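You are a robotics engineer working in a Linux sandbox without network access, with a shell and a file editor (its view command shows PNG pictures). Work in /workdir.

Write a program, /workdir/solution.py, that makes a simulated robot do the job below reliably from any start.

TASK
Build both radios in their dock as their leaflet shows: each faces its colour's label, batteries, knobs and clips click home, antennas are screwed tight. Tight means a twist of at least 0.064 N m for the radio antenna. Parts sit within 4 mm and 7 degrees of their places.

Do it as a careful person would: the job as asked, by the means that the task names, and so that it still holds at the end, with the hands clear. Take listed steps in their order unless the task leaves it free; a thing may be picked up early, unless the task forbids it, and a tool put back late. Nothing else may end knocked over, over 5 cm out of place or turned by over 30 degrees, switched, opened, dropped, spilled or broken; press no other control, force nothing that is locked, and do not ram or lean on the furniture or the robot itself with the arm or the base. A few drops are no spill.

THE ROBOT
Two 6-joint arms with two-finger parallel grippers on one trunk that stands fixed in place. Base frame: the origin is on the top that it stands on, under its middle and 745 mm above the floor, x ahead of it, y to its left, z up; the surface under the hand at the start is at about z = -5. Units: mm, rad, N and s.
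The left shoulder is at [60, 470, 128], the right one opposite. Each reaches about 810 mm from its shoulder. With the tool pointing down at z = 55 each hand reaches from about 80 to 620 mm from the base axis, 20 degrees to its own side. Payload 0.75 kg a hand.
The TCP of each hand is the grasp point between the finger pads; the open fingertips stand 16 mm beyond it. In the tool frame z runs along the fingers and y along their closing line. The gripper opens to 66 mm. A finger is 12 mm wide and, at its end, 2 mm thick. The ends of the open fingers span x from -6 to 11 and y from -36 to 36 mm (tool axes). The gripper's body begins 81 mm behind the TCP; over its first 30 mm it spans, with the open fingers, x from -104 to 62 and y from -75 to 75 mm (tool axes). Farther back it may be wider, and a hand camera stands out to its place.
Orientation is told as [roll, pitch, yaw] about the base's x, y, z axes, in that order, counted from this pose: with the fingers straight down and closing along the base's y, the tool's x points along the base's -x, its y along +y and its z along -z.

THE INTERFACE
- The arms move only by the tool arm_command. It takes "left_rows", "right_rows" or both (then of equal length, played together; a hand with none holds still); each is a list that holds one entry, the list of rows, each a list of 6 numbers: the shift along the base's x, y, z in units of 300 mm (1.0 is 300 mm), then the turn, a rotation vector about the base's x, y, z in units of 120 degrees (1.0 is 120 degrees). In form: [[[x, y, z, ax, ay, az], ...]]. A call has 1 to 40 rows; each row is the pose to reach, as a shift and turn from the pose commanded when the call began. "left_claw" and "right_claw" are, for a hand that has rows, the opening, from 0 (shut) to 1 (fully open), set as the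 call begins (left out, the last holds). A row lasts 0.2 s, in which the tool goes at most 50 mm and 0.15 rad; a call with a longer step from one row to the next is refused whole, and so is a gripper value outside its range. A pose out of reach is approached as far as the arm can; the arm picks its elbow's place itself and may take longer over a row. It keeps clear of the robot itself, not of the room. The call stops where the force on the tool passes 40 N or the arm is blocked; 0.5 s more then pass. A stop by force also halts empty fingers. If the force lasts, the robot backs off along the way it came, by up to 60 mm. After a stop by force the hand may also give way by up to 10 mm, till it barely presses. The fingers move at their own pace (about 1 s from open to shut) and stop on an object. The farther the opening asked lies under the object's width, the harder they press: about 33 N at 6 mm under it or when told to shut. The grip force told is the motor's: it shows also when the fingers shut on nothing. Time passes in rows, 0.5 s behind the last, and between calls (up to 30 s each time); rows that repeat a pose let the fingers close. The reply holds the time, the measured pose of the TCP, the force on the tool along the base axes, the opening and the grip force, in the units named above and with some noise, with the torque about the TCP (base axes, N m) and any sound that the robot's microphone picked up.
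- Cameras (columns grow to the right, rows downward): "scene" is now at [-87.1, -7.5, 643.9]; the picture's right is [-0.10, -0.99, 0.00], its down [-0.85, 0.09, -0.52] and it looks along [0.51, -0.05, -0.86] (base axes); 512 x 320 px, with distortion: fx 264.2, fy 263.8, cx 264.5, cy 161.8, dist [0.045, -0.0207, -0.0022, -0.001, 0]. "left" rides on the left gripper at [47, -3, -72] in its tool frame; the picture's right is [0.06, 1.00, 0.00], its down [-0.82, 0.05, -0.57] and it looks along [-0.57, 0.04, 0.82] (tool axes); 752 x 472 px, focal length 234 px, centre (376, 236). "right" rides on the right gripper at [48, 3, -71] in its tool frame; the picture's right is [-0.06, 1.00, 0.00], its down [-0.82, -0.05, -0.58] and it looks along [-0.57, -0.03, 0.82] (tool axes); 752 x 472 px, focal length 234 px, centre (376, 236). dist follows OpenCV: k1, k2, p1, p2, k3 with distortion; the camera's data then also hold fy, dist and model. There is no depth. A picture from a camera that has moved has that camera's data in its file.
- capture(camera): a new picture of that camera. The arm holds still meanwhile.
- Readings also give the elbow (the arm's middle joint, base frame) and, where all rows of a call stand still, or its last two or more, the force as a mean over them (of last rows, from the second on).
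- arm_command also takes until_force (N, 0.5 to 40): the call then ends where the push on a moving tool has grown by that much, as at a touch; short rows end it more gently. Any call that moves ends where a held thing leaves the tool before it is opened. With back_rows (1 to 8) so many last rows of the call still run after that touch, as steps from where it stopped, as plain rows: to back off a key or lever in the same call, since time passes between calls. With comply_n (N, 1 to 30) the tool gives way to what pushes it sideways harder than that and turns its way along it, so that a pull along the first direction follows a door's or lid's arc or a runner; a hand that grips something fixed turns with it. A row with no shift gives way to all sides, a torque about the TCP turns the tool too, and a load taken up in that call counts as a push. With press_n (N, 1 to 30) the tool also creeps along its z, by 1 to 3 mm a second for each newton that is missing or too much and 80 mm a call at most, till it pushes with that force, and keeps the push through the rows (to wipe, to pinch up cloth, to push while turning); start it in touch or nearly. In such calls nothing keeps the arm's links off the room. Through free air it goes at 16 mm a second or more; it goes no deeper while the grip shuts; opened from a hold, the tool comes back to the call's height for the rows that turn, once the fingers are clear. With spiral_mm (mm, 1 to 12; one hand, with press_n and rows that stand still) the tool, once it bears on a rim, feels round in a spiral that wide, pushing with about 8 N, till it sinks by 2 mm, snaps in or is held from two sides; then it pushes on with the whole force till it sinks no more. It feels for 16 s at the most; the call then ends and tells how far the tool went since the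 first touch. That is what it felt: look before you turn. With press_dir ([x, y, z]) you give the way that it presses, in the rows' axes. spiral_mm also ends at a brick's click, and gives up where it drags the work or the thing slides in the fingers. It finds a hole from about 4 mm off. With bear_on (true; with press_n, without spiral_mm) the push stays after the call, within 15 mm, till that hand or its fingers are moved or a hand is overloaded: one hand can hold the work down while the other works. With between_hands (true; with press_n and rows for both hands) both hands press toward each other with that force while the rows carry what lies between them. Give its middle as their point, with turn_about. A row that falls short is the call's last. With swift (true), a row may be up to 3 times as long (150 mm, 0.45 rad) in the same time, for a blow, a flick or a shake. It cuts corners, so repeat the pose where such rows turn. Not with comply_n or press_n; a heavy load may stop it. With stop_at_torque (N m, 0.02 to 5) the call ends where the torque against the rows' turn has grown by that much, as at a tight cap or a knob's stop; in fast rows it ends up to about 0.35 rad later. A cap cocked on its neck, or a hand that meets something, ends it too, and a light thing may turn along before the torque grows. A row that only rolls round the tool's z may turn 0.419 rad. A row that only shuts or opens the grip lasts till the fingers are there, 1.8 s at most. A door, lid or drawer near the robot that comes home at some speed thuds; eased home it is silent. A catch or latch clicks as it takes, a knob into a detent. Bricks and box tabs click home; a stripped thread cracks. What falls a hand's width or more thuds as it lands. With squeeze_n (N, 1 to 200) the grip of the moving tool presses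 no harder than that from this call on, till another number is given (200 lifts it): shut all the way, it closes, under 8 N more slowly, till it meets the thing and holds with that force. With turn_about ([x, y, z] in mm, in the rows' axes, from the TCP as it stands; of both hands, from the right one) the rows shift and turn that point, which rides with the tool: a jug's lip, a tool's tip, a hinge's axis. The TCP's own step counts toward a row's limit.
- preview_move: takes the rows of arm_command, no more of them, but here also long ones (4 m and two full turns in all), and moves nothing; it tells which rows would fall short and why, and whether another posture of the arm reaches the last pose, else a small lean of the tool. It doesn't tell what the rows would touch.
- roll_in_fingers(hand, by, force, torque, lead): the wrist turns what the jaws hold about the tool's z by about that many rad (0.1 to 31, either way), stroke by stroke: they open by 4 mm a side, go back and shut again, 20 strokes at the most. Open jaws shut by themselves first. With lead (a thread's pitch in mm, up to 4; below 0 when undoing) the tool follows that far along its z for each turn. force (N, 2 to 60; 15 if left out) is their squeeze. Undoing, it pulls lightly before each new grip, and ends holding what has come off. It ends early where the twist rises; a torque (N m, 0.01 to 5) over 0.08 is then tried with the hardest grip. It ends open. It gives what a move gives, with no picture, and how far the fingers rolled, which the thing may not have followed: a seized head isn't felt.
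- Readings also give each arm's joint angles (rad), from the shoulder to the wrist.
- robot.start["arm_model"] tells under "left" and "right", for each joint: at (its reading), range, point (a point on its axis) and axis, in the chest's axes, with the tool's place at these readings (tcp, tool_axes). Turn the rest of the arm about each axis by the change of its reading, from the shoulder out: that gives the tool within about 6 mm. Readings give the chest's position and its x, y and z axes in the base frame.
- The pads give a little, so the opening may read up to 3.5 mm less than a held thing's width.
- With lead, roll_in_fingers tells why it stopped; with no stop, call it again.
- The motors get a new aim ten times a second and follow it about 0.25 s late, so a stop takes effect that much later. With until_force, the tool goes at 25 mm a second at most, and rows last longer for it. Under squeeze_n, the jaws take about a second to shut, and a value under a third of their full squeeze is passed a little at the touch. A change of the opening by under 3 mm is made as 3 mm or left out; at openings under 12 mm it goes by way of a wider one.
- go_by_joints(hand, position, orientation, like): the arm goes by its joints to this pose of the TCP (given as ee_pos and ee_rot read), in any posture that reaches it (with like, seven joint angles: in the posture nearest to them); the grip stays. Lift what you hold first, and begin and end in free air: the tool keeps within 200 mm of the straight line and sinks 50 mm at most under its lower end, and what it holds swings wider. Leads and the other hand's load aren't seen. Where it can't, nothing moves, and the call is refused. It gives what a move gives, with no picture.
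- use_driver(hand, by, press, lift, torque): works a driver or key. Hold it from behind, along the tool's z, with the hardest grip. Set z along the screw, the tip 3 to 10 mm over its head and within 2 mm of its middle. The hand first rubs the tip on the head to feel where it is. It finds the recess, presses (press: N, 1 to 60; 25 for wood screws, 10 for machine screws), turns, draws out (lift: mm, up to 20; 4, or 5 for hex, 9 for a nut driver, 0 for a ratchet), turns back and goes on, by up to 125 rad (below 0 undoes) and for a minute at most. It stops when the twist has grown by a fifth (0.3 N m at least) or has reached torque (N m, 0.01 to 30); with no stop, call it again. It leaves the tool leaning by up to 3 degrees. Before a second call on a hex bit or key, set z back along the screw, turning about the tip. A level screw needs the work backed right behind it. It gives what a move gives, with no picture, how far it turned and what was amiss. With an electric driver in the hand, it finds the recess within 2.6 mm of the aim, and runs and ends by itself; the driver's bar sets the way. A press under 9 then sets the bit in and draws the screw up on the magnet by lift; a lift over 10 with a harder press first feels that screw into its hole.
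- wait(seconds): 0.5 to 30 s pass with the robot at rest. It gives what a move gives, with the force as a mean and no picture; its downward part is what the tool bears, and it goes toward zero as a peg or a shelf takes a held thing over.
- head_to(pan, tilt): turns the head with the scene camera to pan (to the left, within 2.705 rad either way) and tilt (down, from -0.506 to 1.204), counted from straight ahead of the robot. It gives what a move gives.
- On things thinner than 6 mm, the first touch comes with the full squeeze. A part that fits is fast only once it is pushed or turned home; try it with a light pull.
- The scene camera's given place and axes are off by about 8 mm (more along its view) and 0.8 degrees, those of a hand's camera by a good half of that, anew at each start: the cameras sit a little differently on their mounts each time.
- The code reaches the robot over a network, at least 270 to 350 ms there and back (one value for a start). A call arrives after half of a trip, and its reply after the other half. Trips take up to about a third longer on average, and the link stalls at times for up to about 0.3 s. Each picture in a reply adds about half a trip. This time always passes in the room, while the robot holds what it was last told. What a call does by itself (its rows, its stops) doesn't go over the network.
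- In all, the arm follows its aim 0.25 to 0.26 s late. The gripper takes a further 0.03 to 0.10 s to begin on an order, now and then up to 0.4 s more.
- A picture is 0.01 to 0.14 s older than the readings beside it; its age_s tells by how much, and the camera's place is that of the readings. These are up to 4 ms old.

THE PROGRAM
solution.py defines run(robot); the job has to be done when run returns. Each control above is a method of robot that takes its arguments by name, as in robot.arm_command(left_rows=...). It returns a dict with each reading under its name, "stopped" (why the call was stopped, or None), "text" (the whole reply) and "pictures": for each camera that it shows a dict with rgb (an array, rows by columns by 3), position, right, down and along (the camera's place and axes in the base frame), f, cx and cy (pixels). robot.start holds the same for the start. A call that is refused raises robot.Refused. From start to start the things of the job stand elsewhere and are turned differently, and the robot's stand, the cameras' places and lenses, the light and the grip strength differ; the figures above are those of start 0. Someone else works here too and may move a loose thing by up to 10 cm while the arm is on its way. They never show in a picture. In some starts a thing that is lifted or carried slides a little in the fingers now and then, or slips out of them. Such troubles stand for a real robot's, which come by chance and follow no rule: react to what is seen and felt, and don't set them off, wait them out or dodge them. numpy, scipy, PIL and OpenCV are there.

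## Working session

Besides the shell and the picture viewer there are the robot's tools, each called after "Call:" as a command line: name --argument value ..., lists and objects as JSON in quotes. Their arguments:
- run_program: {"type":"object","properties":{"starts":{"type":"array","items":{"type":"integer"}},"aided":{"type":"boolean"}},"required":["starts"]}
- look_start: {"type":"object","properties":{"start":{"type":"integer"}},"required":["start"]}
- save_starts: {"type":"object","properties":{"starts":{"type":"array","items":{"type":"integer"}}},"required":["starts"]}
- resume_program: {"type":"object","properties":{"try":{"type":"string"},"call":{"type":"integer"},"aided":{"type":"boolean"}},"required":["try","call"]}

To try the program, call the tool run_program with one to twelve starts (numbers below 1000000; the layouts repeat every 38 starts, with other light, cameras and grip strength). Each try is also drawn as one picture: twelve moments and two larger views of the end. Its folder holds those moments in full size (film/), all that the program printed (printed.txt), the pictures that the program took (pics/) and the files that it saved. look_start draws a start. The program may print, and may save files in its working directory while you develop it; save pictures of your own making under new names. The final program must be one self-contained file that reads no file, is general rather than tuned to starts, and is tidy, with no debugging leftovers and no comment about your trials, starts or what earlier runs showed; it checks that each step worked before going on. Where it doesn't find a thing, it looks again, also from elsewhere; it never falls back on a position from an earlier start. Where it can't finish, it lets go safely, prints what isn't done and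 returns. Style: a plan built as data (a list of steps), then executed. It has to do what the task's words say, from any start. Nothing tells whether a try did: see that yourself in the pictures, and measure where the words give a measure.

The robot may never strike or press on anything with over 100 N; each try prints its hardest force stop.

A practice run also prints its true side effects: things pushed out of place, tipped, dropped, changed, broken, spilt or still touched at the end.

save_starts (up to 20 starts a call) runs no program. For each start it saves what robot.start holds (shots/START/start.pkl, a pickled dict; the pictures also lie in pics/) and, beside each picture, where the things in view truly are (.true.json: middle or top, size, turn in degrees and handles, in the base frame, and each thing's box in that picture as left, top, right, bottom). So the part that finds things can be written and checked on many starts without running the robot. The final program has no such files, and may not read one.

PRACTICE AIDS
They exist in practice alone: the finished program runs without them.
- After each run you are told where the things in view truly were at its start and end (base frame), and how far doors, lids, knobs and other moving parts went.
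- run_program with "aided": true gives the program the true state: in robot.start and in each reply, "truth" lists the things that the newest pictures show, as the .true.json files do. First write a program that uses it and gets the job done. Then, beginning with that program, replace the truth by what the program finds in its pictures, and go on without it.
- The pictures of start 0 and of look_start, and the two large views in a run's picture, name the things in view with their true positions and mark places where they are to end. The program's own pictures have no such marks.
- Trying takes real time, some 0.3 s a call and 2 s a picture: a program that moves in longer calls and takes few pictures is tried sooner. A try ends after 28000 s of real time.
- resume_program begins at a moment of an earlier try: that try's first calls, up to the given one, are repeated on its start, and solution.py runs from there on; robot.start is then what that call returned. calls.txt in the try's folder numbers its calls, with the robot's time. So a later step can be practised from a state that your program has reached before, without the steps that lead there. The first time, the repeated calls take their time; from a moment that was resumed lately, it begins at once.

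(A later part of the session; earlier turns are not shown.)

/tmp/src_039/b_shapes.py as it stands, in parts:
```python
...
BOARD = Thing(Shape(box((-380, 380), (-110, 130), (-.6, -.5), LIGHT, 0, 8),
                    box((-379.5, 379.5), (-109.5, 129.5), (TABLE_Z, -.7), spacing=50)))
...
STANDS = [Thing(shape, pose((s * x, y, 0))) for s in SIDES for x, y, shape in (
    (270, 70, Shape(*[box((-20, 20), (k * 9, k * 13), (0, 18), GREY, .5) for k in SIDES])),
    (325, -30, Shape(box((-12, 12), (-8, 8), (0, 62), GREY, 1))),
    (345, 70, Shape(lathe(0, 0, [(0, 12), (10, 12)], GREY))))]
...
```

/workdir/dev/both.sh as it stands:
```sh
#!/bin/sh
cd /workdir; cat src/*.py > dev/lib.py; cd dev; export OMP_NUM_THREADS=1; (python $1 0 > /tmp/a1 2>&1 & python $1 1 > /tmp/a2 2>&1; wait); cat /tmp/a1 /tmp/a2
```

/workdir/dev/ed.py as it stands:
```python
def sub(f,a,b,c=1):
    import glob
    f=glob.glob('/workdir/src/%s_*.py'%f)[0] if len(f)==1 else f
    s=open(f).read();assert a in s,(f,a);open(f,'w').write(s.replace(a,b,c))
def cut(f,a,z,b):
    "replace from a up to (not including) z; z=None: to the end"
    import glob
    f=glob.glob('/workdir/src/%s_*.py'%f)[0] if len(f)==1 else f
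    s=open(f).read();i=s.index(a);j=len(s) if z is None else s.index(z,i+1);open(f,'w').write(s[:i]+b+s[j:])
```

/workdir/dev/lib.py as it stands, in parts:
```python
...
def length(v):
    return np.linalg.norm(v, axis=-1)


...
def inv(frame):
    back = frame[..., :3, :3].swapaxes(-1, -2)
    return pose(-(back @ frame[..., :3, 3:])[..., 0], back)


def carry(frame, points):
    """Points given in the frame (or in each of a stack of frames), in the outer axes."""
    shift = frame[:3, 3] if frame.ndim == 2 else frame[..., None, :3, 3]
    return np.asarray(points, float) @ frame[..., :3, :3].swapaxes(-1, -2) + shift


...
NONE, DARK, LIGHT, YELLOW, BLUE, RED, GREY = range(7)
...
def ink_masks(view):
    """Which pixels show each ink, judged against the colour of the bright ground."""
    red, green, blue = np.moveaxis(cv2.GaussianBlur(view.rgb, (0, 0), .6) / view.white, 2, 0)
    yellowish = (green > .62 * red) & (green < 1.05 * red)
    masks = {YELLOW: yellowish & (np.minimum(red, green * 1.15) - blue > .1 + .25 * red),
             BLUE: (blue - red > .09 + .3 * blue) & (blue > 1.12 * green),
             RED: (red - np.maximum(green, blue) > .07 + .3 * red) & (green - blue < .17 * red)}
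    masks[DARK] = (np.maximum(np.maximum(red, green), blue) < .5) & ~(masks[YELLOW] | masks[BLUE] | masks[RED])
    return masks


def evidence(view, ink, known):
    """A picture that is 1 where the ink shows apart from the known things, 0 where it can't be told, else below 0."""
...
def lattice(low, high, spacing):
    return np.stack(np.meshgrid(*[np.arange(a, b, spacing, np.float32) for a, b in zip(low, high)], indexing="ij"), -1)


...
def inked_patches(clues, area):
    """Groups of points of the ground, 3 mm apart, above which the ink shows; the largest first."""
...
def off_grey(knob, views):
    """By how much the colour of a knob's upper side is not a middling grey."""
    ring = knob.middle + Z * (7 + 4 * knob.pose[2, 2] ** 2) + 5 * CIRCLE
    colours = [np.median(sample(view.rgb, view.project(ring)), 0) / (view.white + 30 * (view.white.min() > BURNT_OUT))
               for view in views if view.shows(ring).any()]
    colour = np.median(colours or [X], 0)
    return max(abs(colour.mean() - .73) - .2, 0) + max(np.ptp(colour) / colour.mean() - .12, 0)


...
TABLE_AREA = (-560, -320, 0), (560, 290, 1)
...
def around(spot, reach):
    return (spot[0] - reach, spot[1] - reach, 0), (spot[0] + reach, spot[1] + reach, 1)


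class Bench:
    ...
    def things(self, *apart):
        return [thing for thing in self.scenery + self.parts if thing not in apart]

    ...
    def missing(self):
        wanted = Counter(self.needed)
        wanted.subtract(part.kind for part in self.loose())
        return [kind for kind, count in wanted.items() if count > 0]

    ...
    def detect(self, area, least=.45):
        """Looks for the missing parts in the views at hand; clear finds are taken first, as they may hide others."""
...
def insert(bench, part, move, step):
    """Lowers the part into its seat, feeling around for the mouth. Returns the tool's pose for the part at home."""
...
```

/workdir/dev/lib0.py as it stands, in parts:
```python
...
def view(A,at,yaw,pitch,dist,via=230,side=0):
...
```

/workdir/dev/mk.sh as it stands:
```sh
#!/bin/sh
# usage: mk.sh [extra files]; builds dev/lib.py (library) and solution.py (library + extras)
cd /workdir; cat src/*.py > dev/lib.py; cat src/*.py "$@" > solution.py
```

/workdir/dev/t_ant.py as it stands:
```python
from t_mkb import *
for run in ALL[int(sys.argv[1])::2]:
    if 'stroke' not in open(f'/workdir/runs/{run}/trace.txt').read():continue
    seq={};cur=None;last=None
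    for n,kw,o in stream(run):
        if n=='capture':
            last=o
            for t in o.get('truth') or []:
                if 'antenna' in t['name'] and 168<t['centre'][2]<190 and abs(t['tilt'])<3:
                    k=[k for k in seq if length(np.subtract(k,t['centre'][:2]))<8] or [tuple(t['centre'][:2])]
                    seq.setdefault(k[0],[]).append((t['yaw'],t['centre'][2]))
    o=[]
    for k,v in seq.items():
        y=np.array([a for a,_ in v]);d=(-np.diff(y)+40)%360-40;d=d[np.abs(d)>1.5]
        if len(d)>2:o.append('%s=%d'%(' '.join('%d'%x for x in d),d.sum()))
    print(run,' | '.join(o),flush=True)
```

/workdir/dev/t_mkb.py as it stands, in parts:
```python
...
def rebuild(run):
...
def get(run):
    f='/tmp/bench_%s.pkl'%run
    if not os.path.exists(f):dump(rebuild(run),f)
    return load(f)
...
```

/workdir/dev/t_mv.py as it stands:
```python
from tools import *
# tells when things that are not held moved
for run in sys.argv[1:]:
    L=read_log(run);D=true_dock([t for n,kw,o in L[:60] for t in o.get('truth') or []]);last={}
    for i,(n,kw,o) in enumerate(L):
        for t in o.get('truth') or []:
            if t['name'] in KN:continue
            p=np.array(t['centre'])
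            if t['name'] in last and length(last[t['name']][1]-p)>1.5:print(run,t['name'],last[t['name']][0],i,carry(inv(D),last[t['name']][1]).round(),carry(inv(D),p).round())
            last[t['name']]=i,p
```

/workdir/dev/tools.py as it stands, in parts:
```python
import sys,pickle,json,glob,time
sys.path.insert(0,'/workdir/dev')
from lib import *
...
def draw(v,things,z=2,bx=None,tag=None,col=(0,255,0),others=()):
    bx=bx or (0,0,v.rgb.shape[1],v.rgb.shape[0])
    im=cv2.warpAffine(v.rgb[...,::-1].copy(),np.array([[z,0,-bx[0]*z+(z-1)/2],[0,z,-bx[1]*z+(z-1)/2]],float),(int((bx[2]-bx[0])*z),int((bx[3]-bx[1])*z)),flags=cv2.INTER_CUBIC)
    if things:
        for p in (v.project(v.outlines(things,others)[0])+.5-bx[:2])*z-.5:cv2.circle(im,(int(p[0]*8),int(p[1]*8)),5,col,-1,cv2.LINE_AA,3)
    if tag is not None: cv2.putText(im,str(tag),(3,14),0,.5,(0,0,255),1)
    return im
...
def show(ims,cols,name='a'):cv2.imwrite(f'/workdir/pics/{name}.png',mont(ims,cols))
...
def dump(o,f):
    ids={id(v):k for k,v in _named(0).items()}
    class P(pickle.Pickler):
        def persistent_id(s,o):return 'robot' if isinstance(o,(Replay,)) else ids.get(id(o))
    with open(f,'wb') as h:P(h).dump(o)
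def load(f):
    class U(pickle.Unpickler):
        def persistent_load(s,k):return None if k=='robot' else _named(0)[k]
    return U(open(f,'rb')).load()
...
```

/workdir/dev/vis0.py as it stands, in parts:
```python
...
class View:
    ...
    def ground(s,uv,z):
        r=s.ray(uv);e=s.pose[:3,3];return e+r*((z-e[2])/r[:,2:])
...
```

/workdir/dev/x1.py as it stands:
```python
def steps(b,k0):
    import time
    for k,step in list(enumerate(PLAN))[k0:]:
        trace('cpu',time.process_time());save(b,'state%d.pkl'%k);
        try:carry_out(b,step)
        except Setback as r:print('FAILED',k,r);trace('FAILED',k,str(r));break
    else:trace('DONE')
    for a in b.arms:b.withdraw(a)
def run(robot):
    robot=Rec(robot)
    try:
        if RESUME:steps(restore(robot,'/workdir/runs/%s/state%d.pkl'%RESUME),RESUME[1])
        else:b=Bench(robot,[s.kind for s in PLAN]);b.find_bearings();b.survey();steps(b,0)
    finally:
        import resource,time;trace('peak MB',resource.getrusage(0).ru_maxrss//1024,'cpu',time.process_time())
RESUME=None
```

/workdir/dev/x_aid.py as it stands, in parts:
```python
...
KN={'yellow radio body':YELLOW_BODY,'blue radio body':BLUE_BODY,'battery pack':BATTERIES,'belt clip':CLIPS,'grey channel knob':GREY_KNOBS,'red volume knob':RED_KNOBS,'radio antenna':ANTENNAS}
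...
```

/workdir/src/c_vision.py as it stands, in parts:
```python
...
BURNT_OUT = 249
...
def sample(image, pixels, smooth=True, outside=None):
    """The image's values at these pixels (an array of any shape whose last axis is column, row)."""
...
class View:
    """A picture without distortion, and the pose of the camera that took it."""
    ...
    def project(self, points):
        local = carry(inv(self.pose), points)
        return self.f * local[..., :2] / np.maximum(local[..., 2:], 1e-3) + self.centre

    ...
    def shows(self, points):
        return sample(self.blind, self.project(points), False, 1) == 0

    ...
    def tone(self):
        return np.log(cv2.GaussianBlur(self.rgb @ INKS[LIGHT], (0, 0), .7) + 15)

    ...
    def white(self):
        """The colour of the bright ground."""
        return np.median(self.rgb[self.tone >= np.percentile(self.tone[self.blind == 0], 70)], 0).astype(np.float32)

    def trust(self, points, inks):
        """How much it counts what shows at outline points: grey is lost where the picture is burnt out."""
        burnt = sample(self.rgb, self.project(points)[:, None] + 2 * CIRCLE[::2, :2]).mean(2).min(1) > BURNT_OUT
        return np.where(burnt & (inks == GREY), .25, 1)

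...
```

View /workdir/pics/a.png

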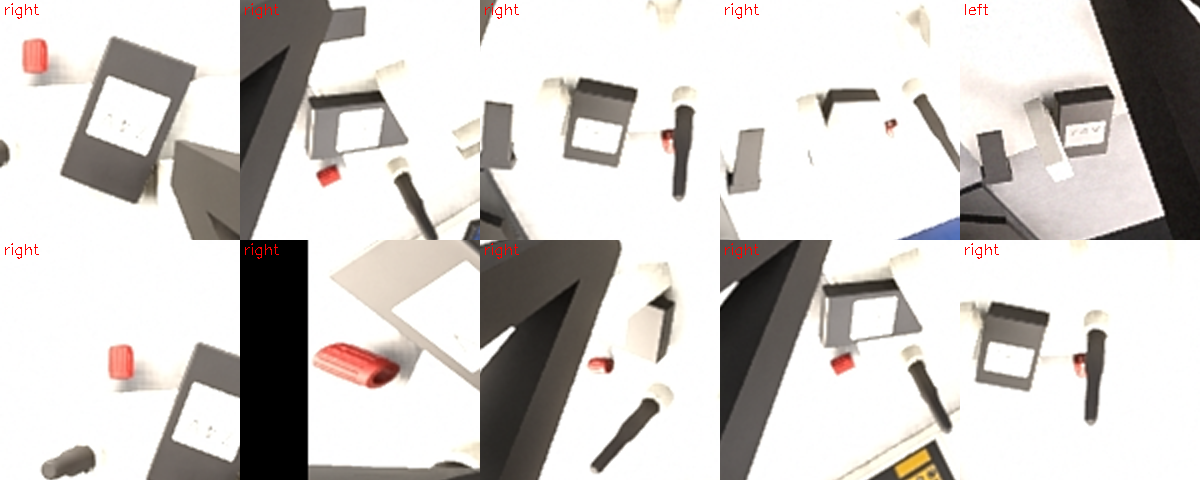

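```bash
cd /workdir && grep -n "BOARD\|STAND" src/b_shapes.py; head -14 runs/034_start10/trace.txt | cut -c1-120; cat > dev/t_48g.py <<'E'
from t_mkb import *
b=get('039_start48');g=np.array([370,-20,5.])
near=[v for v in sorted(b.views,key=lambda v:length(v.eye-g)) if v.shows(g)][:4];ims=[]
for v in near:
    ims.append(draw(v,[BOARD]+STANDS,1,around(v,g,150),others=b.things()))
for v in near:
    m=ink_masks(v);w=View.__new__(View);w.__dict__=dict(v.__dict__);w.rgb=np.full_like(v.rgb,255);w.rgb[m[DARK]]=0;w.rgb[m[RED]]=(255,0,0);w.rgb[m[YELLOW]]=(255,255,0);w.rgb[m[BLUE]]=(0,0,255)
    ims.append(draw(w,[],1,around(v,g,150)))
show(ims,4)
for ink in RED,DARK:
    clues=[(v,evidence(v,ink,b.things())) for v in b.views]
    print([(len(p),p.mean(0).astype(int)) for p in inked_patches(clues,TABLE_AREA)])
E
cd dev; python t_48g.py
```

```text
13:BOARD = Thing(Shape(box((-380, 380), (-110, 130), (-.6, -.5), LIGHT, 0, 8),
15:BOARD_RIM = Thing(Shape(*[box((s * 379, s * 380), (-110, 130), (TABLE_Z, 0), spacing=50) for s in SIDES],
17:STANDS = [Thing(shape, pose((s * x, y, 0))) for s in SIDES for x, y, shape in (
21:FIXTURES = [DOCK, BOARD] + STANDS
64:STAND_OFF, LIFT = 50.0, 45.0  # how far the tool comes along its fingers to a part, and how far it leaves upward
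84:                      and self.room(backed(grip.pose, STAND_OFF), grip.opening) > 8]
  found yellow body (-298 -88.6 58.9) 0.66/0.81 tilt 1 err 1.3
  found blue body (-17.3 125.7 59.1) 0.67/0.80 tilt 1 err 0.5
  found red knob (-223.9 -5.3 6.7) 0.74/0.97 tilt 2 hole -0.62 err 1.9
  found red knob (397.4 48.6 -2.1) 0.70/0.84 tilt 91 hole 0.02 err 1.0
  found clip (-231.7 -94.7 3.2) 0.86/0.86 tilt 71 err 0.9
  found battery (358.7 -1.4 8.6) 0.85/0.98 tilt 89 err 0.1
  found clip (365.1 -90.7 -2.5) 0.84/0.96 tilt 82 err 0.7
  found antenna (-346 70.1 41.2) 0.83/0.86 tilt 0 err 1.9
  found antenna (345.4 70.4 42.1) 0.83/0.92 tilt 1 err 1.0
     rejected battery (-199.6 124.6 8.6) 0.68/0.87 tilt 91 err 0.4
  found battery (-199.6 124.6 8.7) 0.68/0.87 tilt 91 err 0.4
  found grey knob (151.8 -12.6 6.8) 0.82/0.97 tilt 90 hole -0.02 err 1.2
     rejected grey knob (151.7 -12.1 7.5) 0.77/0.95 tilt 87 hole 0.01 err 1.2
cpu 88.47
[(21, array([-224,   -5,    0])), (8, array([395,  44, -10]))]
[(490, array([-200,  125,   -4])), (206, array([-232,  -95,    0])), (130, array([343, -14,   0])), (40, array([-554, -308,  -10])), (32, array([348,  69,   0])), (32, array([-345,   69,    0])), (25, array([551,  10, -10])), (22, array([558, -81, -10])), (16, array([ 384, -109,   -8]))]
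```

View /workdir/pics/a.png

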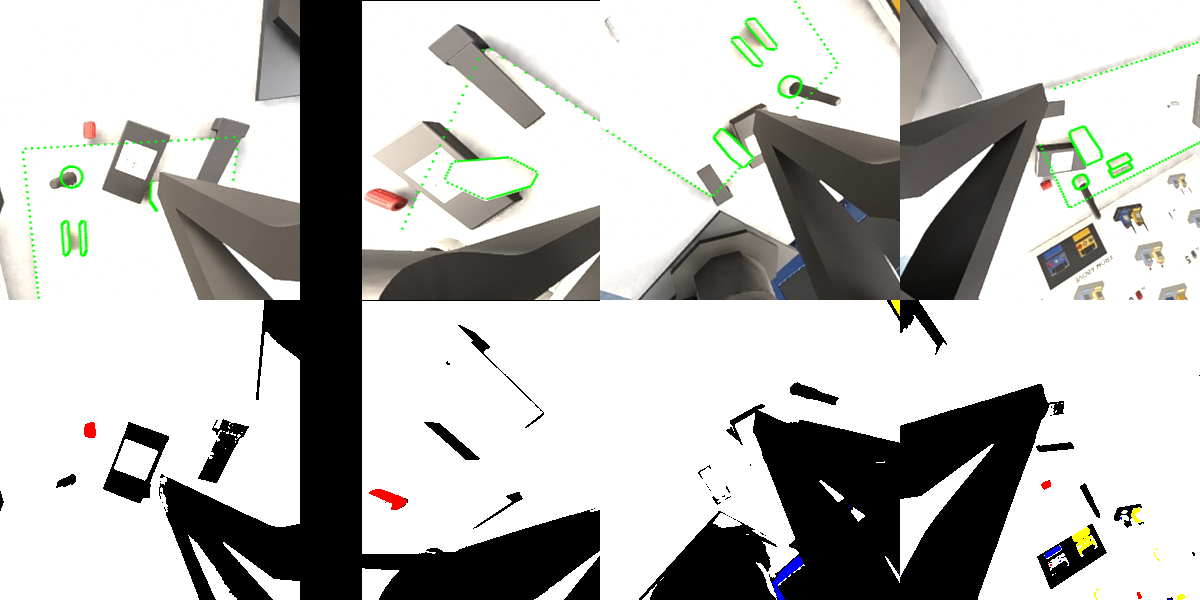

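```bash
cd /workdir && cat > dev/t_48h.py <<'E'
from t_mkb import *
R=[]
for run in ['029_start0','029_start2','030_start13','033_start21','032_start12','032_start18']:
    for v in get(run).views:
        l=v.rgb.mean(2)[v.blind==0];w=v.white.mean()
        R.append([np.mean(l*W/w>249) for W in (240,255,270,290,320,350)])
print(np.percentile(R,[10,50,90],axis=0))
b=get('039_start48');print(np.array([np.mean(v.rgb.mean(2)[v.blind==0]>249) for v in b.views]))
P=lattice((-15,-45,42),(16,46,43),5).reshape(-1,3)
print([int(np.median(sample(v.rgb,v.project(P))[v.shows(P)])) for v in b.views if v.shows(P).sum()>20],[int(v.white.mean()) for v in b.views])
E
cd dev; python t_48h.py
```

```text
[[0.08 0.17 0.23 0.33 0.47 0.53]
 [0.11 0.19 0.3  0.44 0.56 0.62]
 [0.12 0.21 0.38 0.55 0.66 0.72]]
[0.06 0.   0.06 0.04 0.1  0.   0.01 0.   0.06 0.   0.69 0.53 0.61 0.68 0.58 0.52 0.57 0.61 0.52 0.59]
[100, 91, 89, 160, 147, 113, 188, 167, 150, 130, 150, 126, 117, 140, 139, 176] [222, 207, 220, 218, 240, 192, 221, 203, 235, 198, 255, 255, 255, 255, 255, 255, 255, 255, 255, 255]
```

```bash
cd /workdir && cat > /tmp/e.py <<'E'
import sys;sys.path.insert(0,'/workdir/dev')
from ed import *
sub('f',' / (view.white + 30 * (view.white.min() > BURNT_OUT))',' / view.white')
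cut('c','        """The colour of the bright ground."""','\n    def trust','''        """The colour of the bright ground; the more of the picture is burnt out, the farther it is off the scale."""
        shown = np.median(self.rgb[self.tone >= np.percentile(self.tone[self.blind == 0], 70)], 0)
        burnt = np.mean(self.rgb[self.blind == 0] > BURNT_OUT)
        return (shown * (1 + 1.4 * burnt ** 3)).astype(np.float32)
''')
E
python /tmp/e.py; cat > dev/t_48i.py <<'E'
import t_mkb
from t_mkb import *
plain=stream
def burnt(run):
    W={}
    for n,kw,o in plain(run):
        for c,p in (o.get('pictures') or {}).items():
            if c!='scene':
                W.setdefault(c,np.percentile(p['rgb'].mean(2),70));p['rgb']=np.clip(p['rgb']*(256/W[c]),0,255).astype(np.uint8)
        yield n,kw,o
for run in os.environ.get('RUNS','039_start48 029_start0 029_start2 030_start13 033_start21 032_start12 032_start18 035_start24 035_start27 039_start49')  .split()[int(sys.argv[1])::2]:
    f='/tmp/burnt_%s.pkl'%run
    if not os.path.exists(f):t_mkb.stream=burnt if '48' not in run else plain;dump(t_mkb.rebuild(run),f)
    b=load(f);b.detect(TABLE_AREA)
    e=lambda p:min(length(p.middle-carry(inv(b.D),t['centre'])) for t in b.truth if KN.get(t['name']) is p.kind)
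    print(run,'burnt %.2f'%np.mean([np.mean(v.rgb[v.blind==0]>249) for v in b.views]),'MISSING',[k.name for k in b.missing()],' '.join('%s:%.2f/%.0f'%(p.kind.name[:2],p.score[0],e(p)) for p in b.parts),flush=True)
E
sh dev/both.sh t_48i.py
```

```text
039_start48 burnt 0.32 MISSING ['red knob'] ye:0.67/2 bl:0.61/2 re:0.72/1 cl:0.85/2 an:0.80/1 an:0.77/3 ba:0.75/1 cl:0.66/3 ba:0.65/3 gr:0.65/1 gr:0.63/3
029_start2 burnt 0.38 MISSING [] ye:0.72/2 bl:0.71/2 re:0.76/1 re:0.64/1 ba:0.88/1 ba:0.83/1 cl:0.81/0 an:0.80/1 an:0.75/2 cl:0.57/5 gr:0.66/2 gr:0.62/2
033_start21 burnt 0.43 MISSING [] ye:0.76/1 bl:0.69/1 re:0.83/2 re:0.80/1 ba:0.92/2 ba:0.85/0 an:0.80/1 an:0.80/0 cl:0.77/1 cl:0.80/1 gr:0.78/1 gr:0.73/1
032_start18 burnt 0.55 MISSING [] ye:0.67/1 bl:0.69/3 re:0.84/1 re:0.78/0 cl:0.86/1 ba:0.85/1 ba:0.76/2 cl:0.79/2 an:0.76/1 an:0.63/1 gr:0.81/2 gr:0.68/0
035_start27 burnt 0.46 MISSING [] ye:0.65/1 bl:0.64/1 re:0.71/0 re:0.70/0 cl:0.81/1 cl:0.81/1 ba:0.80/1 ba:0.76/1 an:0.77/3 an:0.73/1 gr:0.77/1 gr:0.76/1
029_start0 burnt 0.34 MISSING [] ye:0.81/1 bl:0.72/2 re:0.75/1 re:0.74/1 cl:0.84/1 ba:0.84/1 cl:0.81/1 ba:0.79/2 an:0.81/1 an:0.80/2 gr:0.74/1 gr:0.72/1
030_start13 burnt 0.52 MISSING [] ye:0.58/1 bl:0.62/3 re:0.73/0 re:0.69/1 ba:0.87/1 an:0.77/2 cl:0.77/2 cl:0.72/1 an:0.71/1 ba:0.65/3 gr:0.84/3 gr:0.71/0
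032_start12 burnt 0.48 MISSING [] ye:0.73/2 bl:0.71/1 re:0.79/1 re:0.77/0 ba:0.87/1 ba:0.82/0 an:0.81/1 an:0.81/1 cl:0.81/0 cl:0.56/1 gr:0.84/1 gr:0.72/0
035_start24 burnt 0.43 MISSING [] ye:0.66/1 bl:0.65/1 re:0.68/2 re:0.63/1 ba:0.88/0 cl:0.87/1 an:0.80/1 ba:0.80/1 cl:0.80/1 an:0.79/1 gr:0.77/0 gr:0.75/0
039_start49 burnt 0.38 MISSING [] ye:0.70/0 bl:0.64/2 re:0.76/1 re:0.76/2 cl:0.84/2 an:0.78/1 cl:0.78/1 ba:0.78/2 ba:0.76/1 an:0.81/2 gr:0.82/0 gr:0.79/1
```

```bash
cd /workdir && rm -f runs/039_start4[9]/state*.pkl runs/039_start5*/state*.pkl; df -h . | tail -1; sh dev/mk.sh dev/x_aid.py dev/x1.py
```

```text
/dev/vda        252G   26G   56G  32% /
```

Call:
run_program --starts '[48,57,58,59,60,61,64,65]' --aided true

```text
start 48: the program ran to its end; ended at 2433 s after 956 calls; force stops 0; side effects: none; picture: runs/040_start48/film.png
truly, at the start (base frame, mm): yellow radio body middle [245.0, 347.0, 62.0], turned -168.0 degrees; blue radio body middle [442.0, 55.0, 62.0], turned 27.0 degrees; battery pack middle [451.0, 237.0, 11.0], turned -86.0 degrees; grey channel knob middle [300.0, 426.0, 10.0], turned -147.0 degrees; red volume knob middle [323.0, 269.0, 12.0], turned 108.0 degrees; belt clip middle [235.0, 282.0, 7.0], turned 9.0 degrees; radio antenna middle [405.0, 385.0, 46.0], turned -93.0 degrees; battery pack middle [294.0, -313.0, 11.0], turned 155.0 degrees; grey channel knob middle [294.0, -105.0, 10.0], turned 155.0 degrees; red volume knob middle [341.0, -354.0, 0.0], turned 176.0 degrees; belt clip middle [205.0, -314.0, 1.0], turned -21.0 degrees; radio antenna middle [366.0, -303.0, 46.0], turned -93.0 degrees; radio leaflet middle [583.0, -240.0, 126.0], turned -89.0 degrees; sauce pump leaflet middle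 [642.0, 252.0, 126.0], turned -93.0 degrees; twin radio dock middle [316.0, 45.0, 24.0], turned -93.0 degrees; white parts board middle [326.0, 44.0, 29.0], turned -93.0 degrees
truly, at the end (base frame, mm): yellow radio body middle [318.0, 95.0, 82.0], turned -95.0 degrees; blue radio body middle [313.0, -5.0, 82.0], turned -95.0 degrees; battery pack middle [328.0, 94.0, 88.0], turned -95.0 degrees; grey channel knob middle [309.0, 95.0, 144.0], turned -51.0 degrees; red volume knob middle [308.0, 76.0, 142.0], turned 28.0 degrees; belt clip middle [331.0, 94.0, 107.0], turned -95.0 degrees; radio antenna middle [311.0, 115.0, 176.0], turned -125.0 degrees; battery pack middle [324.0, -6.0, 88.0], turned -96.0 degrees; grey channel knob middle [304.0, -5.0, 144.0], turned 133.0 degrees; red volume knob middle [302.0, -24.0, 142.0], turned -36.0 degrees; belt clip middle [326.0, -6.0, 107.0], turned -96.0 degrees; radio antenna middle [305.0, 15.0, 176.0], turned -3.0 degrees; radio leaflet middle [583.0, -240.0, 126.0], turned -89.0 degrees

start 57: the program ran to its end; ended at 1293 s after 595 calls; force stops 0; side effects: none; picture: runs/040_start57/film.png
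truly, at the start (base frame, mm): yellow radio body middle [377.0, 256.0, 61.0], turned -164.0 degrees; blue radio body middle [443.0, -116.0, 61.0], turned -124.0 degrees; battery pack middle [172.0, 25.0, 10.0], turned 110.0 degrees; grey channel knob middle [296.0, 111.0, 9.0], turned -70.0 degrees; red volume knob middle [214.0, -85.0, 11.0], turned 61.0 degrees; belt clip middle [418.0, 8.0, 6.0], turned -147.0 degrees; radio antenna middle [304.0, 325.0, 45.0], turned -80.0 degrees; battery pack middle [454.0, -190.0, 10.0], turned 179.0 degrees; grey channel knob middle [383.0, -57.0, 9.0], turned 63.0 degrees; red volume knob middle [462.0, -352.0, 11.0], turned 37.0 degrees; belt clip middle [251.0, -325.0, 6.0], turned -175.0 degrees; radio antenna middle [424.0, -355.0, 45.0], turned -80.0 degrees; twin radio dock middle [295.0, -27.0, 23.0], turned -80.0 degrees; white parts board middle [305.0, -26.0, 28.0], turned -80.0 degrees; radio leaflet middle [618.0, -237.0, 125.0], turned -81.0 degrees; sauce pump leaflet middle [565.0, 249.0, 125.0], turned -80.0 degrees
truly, at the end (base frame, mm): yellow radio body middle [286.0, 22.0, 81.0], turned -82.0 degrees; blue radio body middle [303.0, -77.0, 81.0], turned -81.0 degrees; battery pack middle [297.0, 24.0, 87.0], turned -82.0 degrees; grey channel knob middle [277.0, 20.0, 144.0], turned -11.0 degrees; red volume knob middle [280.0, 2.0, 141.0], turned 105.0 degrees; belt clip middle [299.0, 24.0, 106.0], turned -82.0 degrees; radio antenna middle [275.0, 40.0, 175.0], turned -97.0 degrees; battery pack middle [314.0, -75.0, 88.0], turned -82.0 degrees; grey channel knob middle [295.0, -79.0, 144.0], turned -112.0 degrees; red volume knob middle [297.0, -97.0, 141.0], turned -67.0 degrees; belt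 clip middle [316.0, -75.0, 106.0], turned -83.0 degrees; radio antenna middle [292.0, -59.0, 175.0], turned -159.0 degrees; sauce pump leaflet middle [565.0, 249.0, 125.0], turned -80.0 degrees

start 58: the program ran to its end; ended at 1481 s after 680 calls; force stops 0; side effects: none; picture: runs/040_start58/film.png
truly, at the start (base frame, mm): yellow radio body middle [473.0, -136.0, 61.0], turned 19.0 degrees; blue radio body middle [373.0, 32.0, 66.0], turned 15.0 degrees; battery pack middle [239.0, 155.0, 15.0], turned 129.0 degrees; grey channel knob middle [215.0, -183.0, 15.0], turned 60.0 degrees; red volume knob middle [291.0, 201.0, 16.0], turned -147.0 degrees; belt clip middle [132.0, 250.0, 9.0], turned 108.0 degrees; radio antenna middle [284.0, 322.0, 50.0], turned -81.0 degrees; battery pack middle [369.0, -90.0, 15.0], turned -172.0 degrees; grey channel knob middle [281.0, -409.0, 15.0], turned 25.0 degrees; red volume knob middle [178.0, -3.0, 16.0], turned 109.0 degrees; belt clip middle [351.0, -324.0, 11.0], turned -164.0 degrees; radio antenna middle [395.0, -359.0, 50.0], turned -81.0 degrees; twin radio dock middle [270.0, -30.0, 28.0], turned -81.0 degrees; white parts board middle [280.0, -28.0, 33.0], turned -81.0 degrees; sauce pump leaflet middle [543.0, 243.0, 130.0], turned -81.0 degrees; radio leaflet middle [590.0, -199.0, 130.0], turned -82.0 degrees
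truly, at the end (base frame, mm): yellow radio body middle [262.0, 20.0, 86.0], turned -83.0 degrees; blue radio body middle [278.0, -79.0, 86.0], turned -83.0 degrees; battery pack middle [272.0, 21.0, 92.0], turned -82.0 degrees; grey channel knob middle [253.0, 18.0, 149.0], turned -69.0 degrees; red volume knob middle [256.0, -1.0, 146.0], turned 166.0 degrees; belt clip middle [275.0, 21.0, 111.0], turned -82.0 degrees; radio antenna middle [251.0, 37.0, 180.0], turned -128.0 degrees; battery pack middle [289.0, -78.0, 92.0], turned -83.0 degrees; grey channel knob middle [270.0, -81.0, 149.0], turned -50.0 degrees; red volume knob middle [272.0, -99.0, 146.0], turned 166.0 degrees; belt clip middle [291.0, -77.0, 111.0], turned -84.0 degrees; radio antenna middle [267.0, -61.0, 180.0], turned 141.0 degrees; sauce pump leaflet middle [543.0, 243.0, 130.0], turned -81.0 degrees

start 59: the program ran to its end; ended at 1238 s after 555 calls; force stops 0; side effects: none; picture: runs/040_start59/film.png
truly, at the start (base frame, mm): yellow radio body middle [413.0, -78.0, 65.0], turned -87.0 degrees; blue radio body middle [286.0, -393.0, 65.0], turned 73.0 degrees; battery pack middle [308.0, 189.0, 14.0], turned 135.0 degrees; grey channel knob middle [421.0, 161.0, 13.0], turned 30.0 degrees; red volume knob middle [178.0, 330.0, 5.0], turned -115.0 degrees; belt clip middle [412.0, 201.0, 7.0], turned -102.0 degrees; radio antenna middle [369.0, 322.0, 49.0], turned -90.0 degrees; battery pack middle [280.0, -249.0, 14.0], turned -85.0 degrees; grey channel knob middle [199.0, -5.0, 13.0], turned 147.0 degrees; red volume knob middle [456.0, -196.0, 3.0], turned -89.0 degrees; belt clip middle [295.0, -188.0, 10.0], turned -54.0 degrees; radio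 antenna middle [369.0, -368.0, 49.0], turned -90.0 degrees; twin radio dock middle [299.0, -23.0, 27.0], turned -90.0 degrees; white parts board middle [309.0, -23.0, 32.0], turned -90.0 degrees; sauce pump leaflet middle [613.0, 202.0, 129.0], turned -90.0 degrees; radio leaflet middle [579.0, -322.0, 129.0], turned -90.0 degrees
truly, at the end (base frame, mm): yellow radio body middle [299.0, 28.0, 85.0], turned -91.0 degrees; blue radio body middle [299.0, -74.0, 85.0], turned -90.0 degrees; battery pack middle [309.0, 27.0, 91.0], turned -91.0 degrees; grey channel knob middle [290.0, 27.0, 147.0], turned -21.0 degrees; red volume knob middle [290.0, 8.0, 145.0], turned 167.0 degrees; belt clip middle [312.0, 27.0, 110.0], turned -91.0 degrees; radio antenna middle [291.0, 47.0, 179.0], turned 17.0 degrees; battery pack middle [309.0, -74.0, 91.0], turned -90.0 degrees; grey channel knob middle [290.0, -75.0, 147.0], turned 108.0 degrees; red volume knob middle [290.0, -93.0, 145.0], turned -13.0 degrees; belt clip middle [312.0, -74.0, 110.0], turned -89.0 degrees; radio antenna middle [290.0, -55.0, 179.0], turned -29.0 degrees; radio leaflet middle [579.0, -322.0, 129.0], turned -90.0 degrees

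start 60: the program ran to its end; ended at 1577 s after 718 calls; force stops 0; side effects: none; picture: runs/040_start60/film.png
truly, at the start (base frame, mm): yellow radio body middle [248.0, 118.0, 62.0], turned 85.0 degrees; blue radio body middle [267.0, -171.0, 62.0], turned 175.0 degrees; battery pack middle [217.0, 234.0, 11.0], turned 88.0 degrees; grey channel knob middle [466.0, 16.0, 0.0], turned 12.0 degrees; red volume knob middle [173.0, 278.0, 0.0], turned 93.0 degrees; belt clip middle [337.0, 156.0, 7.0], turned -109.0 degrees; radio antenna middle [369.0, 328.0, 46.0], turned -85.0 degrees; battery pack middle [278.0, -238.0, 11.0], turned -176.0 degrees; grey channel knob middle [464.0, -328.0, 10.0], turned -7.0 degrees; red volume knob middle [364.0, -267.0, 12.0], turned 63.0 degrees; belt clip middle [255.0, -395.0, 3.0], turned 70.0 degrees; radio antenna middle [423.0, -360.0, 46.0], turned -85.0 degrees; twin radio dock middle [326.0, -21.0, 24.0], turned -85.0 degrees; white parts board middle [336.0, -21.0, 29.0], turned -85.0 degrees; sauce pump leaflet middle [621.0, 228.0, 126.0], turned -85.0 degrees; radio leaflet middle [661.0, -268.0, 126.0], turned -86.0 degrees
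truly, at the end (base frame, mm): yellow radio body middle [322.0, 29.0, 82.0], turned -88.0 degrees; blue radio body middle [330.0, -72.0, 82.0], turned -87.0 degrees; battery pack middle [332.0, 29.0, 88.0], turned -87.0 degrees; grey channel knob middle [313.0, 27.0, 144.0], turned 140.0 degrees; red volume knob middle [314.0, 9.0, 142.0], turned 26.0 degrees; belt clip middle [335.0, 29.0, 107.0], turned -87.0 degrees; radio antenna middle [312.0, 47.0, 176.0], turned -57.0 degrees; battery pack middle [341.0, -71.0, 88.0], turned -87.0 degrees; grey channel knob middle [322.0, -73.0, 144.0], turned -115.0 degrees; red volume knob middle [323.0, -92.0, 142.0], turned -88.0 degrees; belt clip middle [344.0, -71.0, 107.0], turned -87.0 degrees; radio antenna middle [320.0, -53.0, 176.0], turned 63.0 degrees

start 61: the program ran to its end; ended at 1419 s after 636 calls; force stops 0; side effects: none; picture: runs/040_start61/film.png
truly, at the start (base frame, mm): yellow radio body middle [414.0, -89.0, 65.0], turned -74.0 degrees; blue radio body middle [175.0, -241.0, 65.0], turned 109.0 degrees; battery pack middle [315.0, 281.0, 14.0], turned -87.0 degrees; grey channel knob middle [230.0, 206.0, 13.0], turned -177.0 degrees; red volume knob middle [316.0, 180.0, 15.0], turned -110.0 degrees; belt clip middle [286.0, 375.0, 9.0], turned 45.0 degrees; radio antenna middle [380.0, 345.0, 49.0], turned -93.0 degrees; battery pack middle [412.0, 41.0, 14.0], turned 94.0 degrees; grey channel knob middle [337.0, -199.0, 13.0], turned 90.0 degrees; red volume knob middle [272.0, -174.0, 15.0], turned 92.0 degrees; belt clip middle [389.0, -29.0, 10.0], turned 154.0 degrees; radio antenna middle [342.0, -344.0, 49.0], turned -93.0 degrees; twin radio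 dock middle [291.0, 4.0, 27.0], turned -93.0 degrees; white parts board middle [301.0, 4.0, 32.0], turned -93.0 degrees; radio leaflet middle [569.0, -256.0, 129.0], turned -98.0 degrees; sauce pump leaflet middle [617.0, 212.0, 129.0], turned -93.0 degrees
truly, at the end (base frame, mm): yellow radio body middle [294.0, 54.0, 85.0], turned -95.0 degrees; blue radio body middle [288.0, -46.0, 85.0], turned -95.0 degrees; battery pack middle [304.0, 53.0, 91.0], turned -95.0 degrees; grey channel knob middle [284.0, 54.0, 147.0], turned -137.0 degrees; red volume knob middle [283.0, 35.0, 145.0], turned 68.0 degrees; belt clip middle [307.0, 53.0, 110.0], turned -94.0 degrees; radio antenna middle [286.0, 74.0, 179.0], turned -19.0 degrees; grey channel knob middle [279.0, -46.0, 147.0], turned -34.0 degrees; red volume knob middle [277.0, -64.0, 145.0], turned 75.0 degrees; belt clip middle [301.0, -47.0, 110.0], turned -95.0 degrees; radio antenna middle [281.0, -26.0, 179.0], turned -95.0 degrees; radio leaflet middle [569.0, -256.0, 129.0], turned -98.0 degrees

start 64: the program ran to its end; ended at 1891 s after 806 calls; force stops 0; side effects: none; picture: runs/040_start64/film.png
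truly, at the start (base frame, mm): yellow radio body middle [-4.0, 119.0, 22.0], turned -44.0 degrees; blue radio body middle [211.0, -260.0, 63.0], turned 128.0 degrees; battery pack middle [114.0, 2.0, 12.0], turned -157.0 degrees; grey channel knob middle [281.0, 400.0, 1.0], turned -20.0 degrees; red volume knob middle [199.0, 259.0, 12.0], turned -156.0 degrees; belt clip middle [163.0, 336.0, 7.0], turned 161.0 degrees; radio antenna middle [208.0, 344.0, 46.0], turned -77.0 degrees; battery pack middle [358.0, -92.0, 12.0], turned -176.0 degrees; grey channel knob middle [298.0, -397.0, 1.0], turned -93.0 degrees; red volume knob middle [136.0, -205.0, 1.0], turned 102.0 degrees; belt clip middle [131.0, -105.0, 4.0], turned 70.0 degrees; radio antenna middle [358.0, -330.0, 46.0], turned -77.0 degrees; sauce pump leaflet middle [472.0, 279.0, 126.0], turned -77.0 degrees; radio leaflet middle [556.0, -183.0, 126.0], turned -77.0 degrees
truly, at the end (base frame, mm): yellow radio body middle [204.0, 40.0, 83.0], turned -80.0 degrees; blue radio body middle [225.0, -57.0, 83.0], turned -80.0 degrees; battery pack middle [214.0, 42.0, 89.0], turned -80.0 degrees; grey channel knob middle [195.0, 37.0, 145.0], turned -120.0 degrees; red volume knob middle [198.0, 19.0, 143.0], turned -66.0 degrees; belt clip middle [216.0, 42.0, 107.0], turned -80.0 degrees; radio antenna middle [191.0, 57.0, 177.0], turned -66.0 degrees; battery pack middle [235.0, -55.0, 89.0], turned -80.0 degrees; grey channel knob middle [216.0, -60.0, 145.0], turned 17.0 degrees; red volume knob middle [220.0, -78.0, 143.0], turned 149.0 degrees; belt clip middle [238.0, -55.0, 107.0], turned -80.0 degrees; radio antenna middle [213.0, -40.0, 177.0], turned -122.0 degrees; sauce pump leaflet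 middle [472.0, 279.0, 126.0], turned -77.0 degrees

start 65: the program ran to its end; ended at 1252 s after 567 calls; force stops 0; side effects: none; picture: runs/040_start65/film.png
truly, at the start (base frame, mm): yellow radio body middle [377.0, 64.0, 64.0], turned 2.0 degrees; blue radio body middle [258.0, -313.0, 64.0], turned 18.0 degrees; battery pack middle [245.0, 343.0, 13.0], turned 139.0 degrees; grey channel knob middle [341.0, 156.0, 12.0], turned -35.0 degrees; red volume knob middle [388.0, -49.0, 13.0], turned 1.0 degrees; belt clip middle [260.0, 186.0, 8.0], turned 53.0 degrees; radio antenna middle [299.0, 324.0, 47.0], turned -82.0 degrees; battery pack middle [457.0, -373.0, 13.0], turned 9.0 degrees; grey channel knob middle [415.0, -118.0, 12.0], turned -45.0 degrees; red volume knob middle [380.0, -88.0, 13.0], turned 55.0 degrees; belt clip middle [191.0, -176.0, 4.0], turned 118.0 degrees; radio antenna middle [400.0, -359.0, 47.0], turned -82.0 degrees; twin radio dock middle [280.0, -28.0, 26.0], turned -82.0 degrees; white parts board middle [290.0, -26.0, 31.0], turned -82.0 degrees; sauce pump leaflet middle [558.0, 240.0, 127.0], turned -82.0 degrees; radio leaflet middle [615.0, -263.0, 127.0], turned -78.0 degrees
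truly, at the end (base frame, mm): yellow radio body middle [273.0, 22.0, 84.0], turned -84.0 degrees; blue radio body middle [287.0, -78.0, 84.0], turned -84.0 degrees; battery pack middle [283.0, 23.0, 90.0], turned -83.0 degrees; grey channel knob middle [264.0, 20.0, 146.0], turned -11.0 degrees; red volume knob middle [266.0, 1.0, 143.0], turned -121.0 degrees; belt clip middle [286.0, 23.0, 108.0], turned -83.0 degrees; radio antenna middle [262.0, 39.0, 177.0], turned 112.0 degrees; battery pack middle [298.0, -76.0, 90.0], turned -84.0 degrees; grey channel knob middle [279.0, -80.0, 146.0], turned -30.0 degrees; red volume knob middle [281.0, -98.0, 143.0], turned -20.0 degrees; belt clip middle [300.0, -76.0, 108.0], turned -83.0 degrees; radio antenna middle [276.0, -60.0, 177.0], turned -53.0 degrees; sauce pump leaflet middle [558.0, 240.0, 127.0], turned -82.0 degrees
```

```bash
cd /workdir; cat dev/rep.sh; sh dev/rep.sh 040 2>&1 | cut -c1-400; R="039 040" sh dev/both.sh t_ant.py | cut -c1-200
```

```text
#!/bin/sh
cd /workdir; for r in runs/$1_*; do echo "--- $r $(grep -c '^==' $r/trace.txt) moves $(grep twists $r/trace.txt | cut -c9- | tr -d '\n')"; grep -E '^!!|shoved|FAILED|DONE|\[[0-9]+ ' $r/trace.txt | grep -v -E 'stops so far: [0-9]*, the hardest at [0-9]* N$|heard: snap$|torque grew|^!!.*stopped in' | cut -c1-110 | head -${N:-14}; done; python dev/t_mv.py $(cd runs; ls -d $1_*)
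--- runs/040_start48 25 moves  (15.4 18.3 13.9) (13.3 6 6) (18.4 17.4 16.5)
!! the grey knob is not where it was
!! no grey knob was found
DONE
--- runs/040_start57 21 moves  (11 12 17.9) (12.9 15.6 17.3)
DONE
--- runs/040_start58 26 moves  (15.3 12.4 15) (12.1 13.5 18.5)
  shoved (58 0 0) (52.3 -2.7 -1.8) (5.3 9.1 0.1) 0.0
  [194 arm_command] stopped in row 5 (right hand): the held thing left the tool; the commanded pose is now the
  [238 arm_command] stopped in row 5 (right hand): the held thing left the tool; the commanded pose is now the
DONE
--- runs/040_start59 22 moves  (13.1 13.9 10.3) (19.1 11.6 12.3)
!! the red knob lies the other way round
DONE
--- runs/040_start60 27 moves  (11.3 13.6 16.7) (10.9 12.2 13.9)
!! the grey knob is not where it was
!! the grey knob is not where it was
!! the red knob lies the other way round
DONE
--- runs/040_start61 24 moves  (8.3 0.6 24.4) (16.2 21.4 15.2) (9.9 16 17.7)
DONE
--- runs/040_start64 30 moves  (11.6 17.1 16.1) (13.8 12.4 19.5)
  shoved (-58 0 0) (-57.3 -0.2 -1.2) (-0.8 -5.7 2) 0.0
  shoved (-33 0 0) (-31.6 2.8 -0.1) (0.2 -8.4 1.4) 0.0
!! the grey knob is not where it was
!! the grey knob lies the other way round
!! the clip has turned in the fingers
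DONE
--- runs/040_start65 20 moves  (9.3 12.5 16.3) (9.1 13.7 15)
DONE
039_start50 287 291 290 290 210=1368 | 291 292 293 204=1080
039_start53 291 291 291 209=1082 | 291 292 291 209=1083
039_start55 293 293 292 204=1082 | 292 292 293 203=1080
040_start48 291 293 292 222=1098 | 214 212 211 212 210 24=1083
040_start58 295 292 292 203=1082 | 293 292 293 204=1082
040_start60 291 290 291 210=1082 | 294 291 291 204=1080
040_start64 291 291 292 209=1083 | 295 292 292 203=1082
039_start49 293 292 293 204=1082 | 295 291 291 204=1081
039_start52 293 292 293 206=1084 | 290 291 292 245=1118
039_start54 293 290 295 202=1080 | 293 292 293 202=1080
039_start56 293 293 294 202=1082 | 294 291 291 206=1082
040_start57 292 293 292 205=1082 | 291 291 292 207=1081
040_start59 294 294 294 199=1081 | 293 293 294 201=1081
040_start61 293 294 294 201=1082 | 292 291 291 209=1083
040_start65 292 291 290 209=1082 | 295 294 293 201=1083
```

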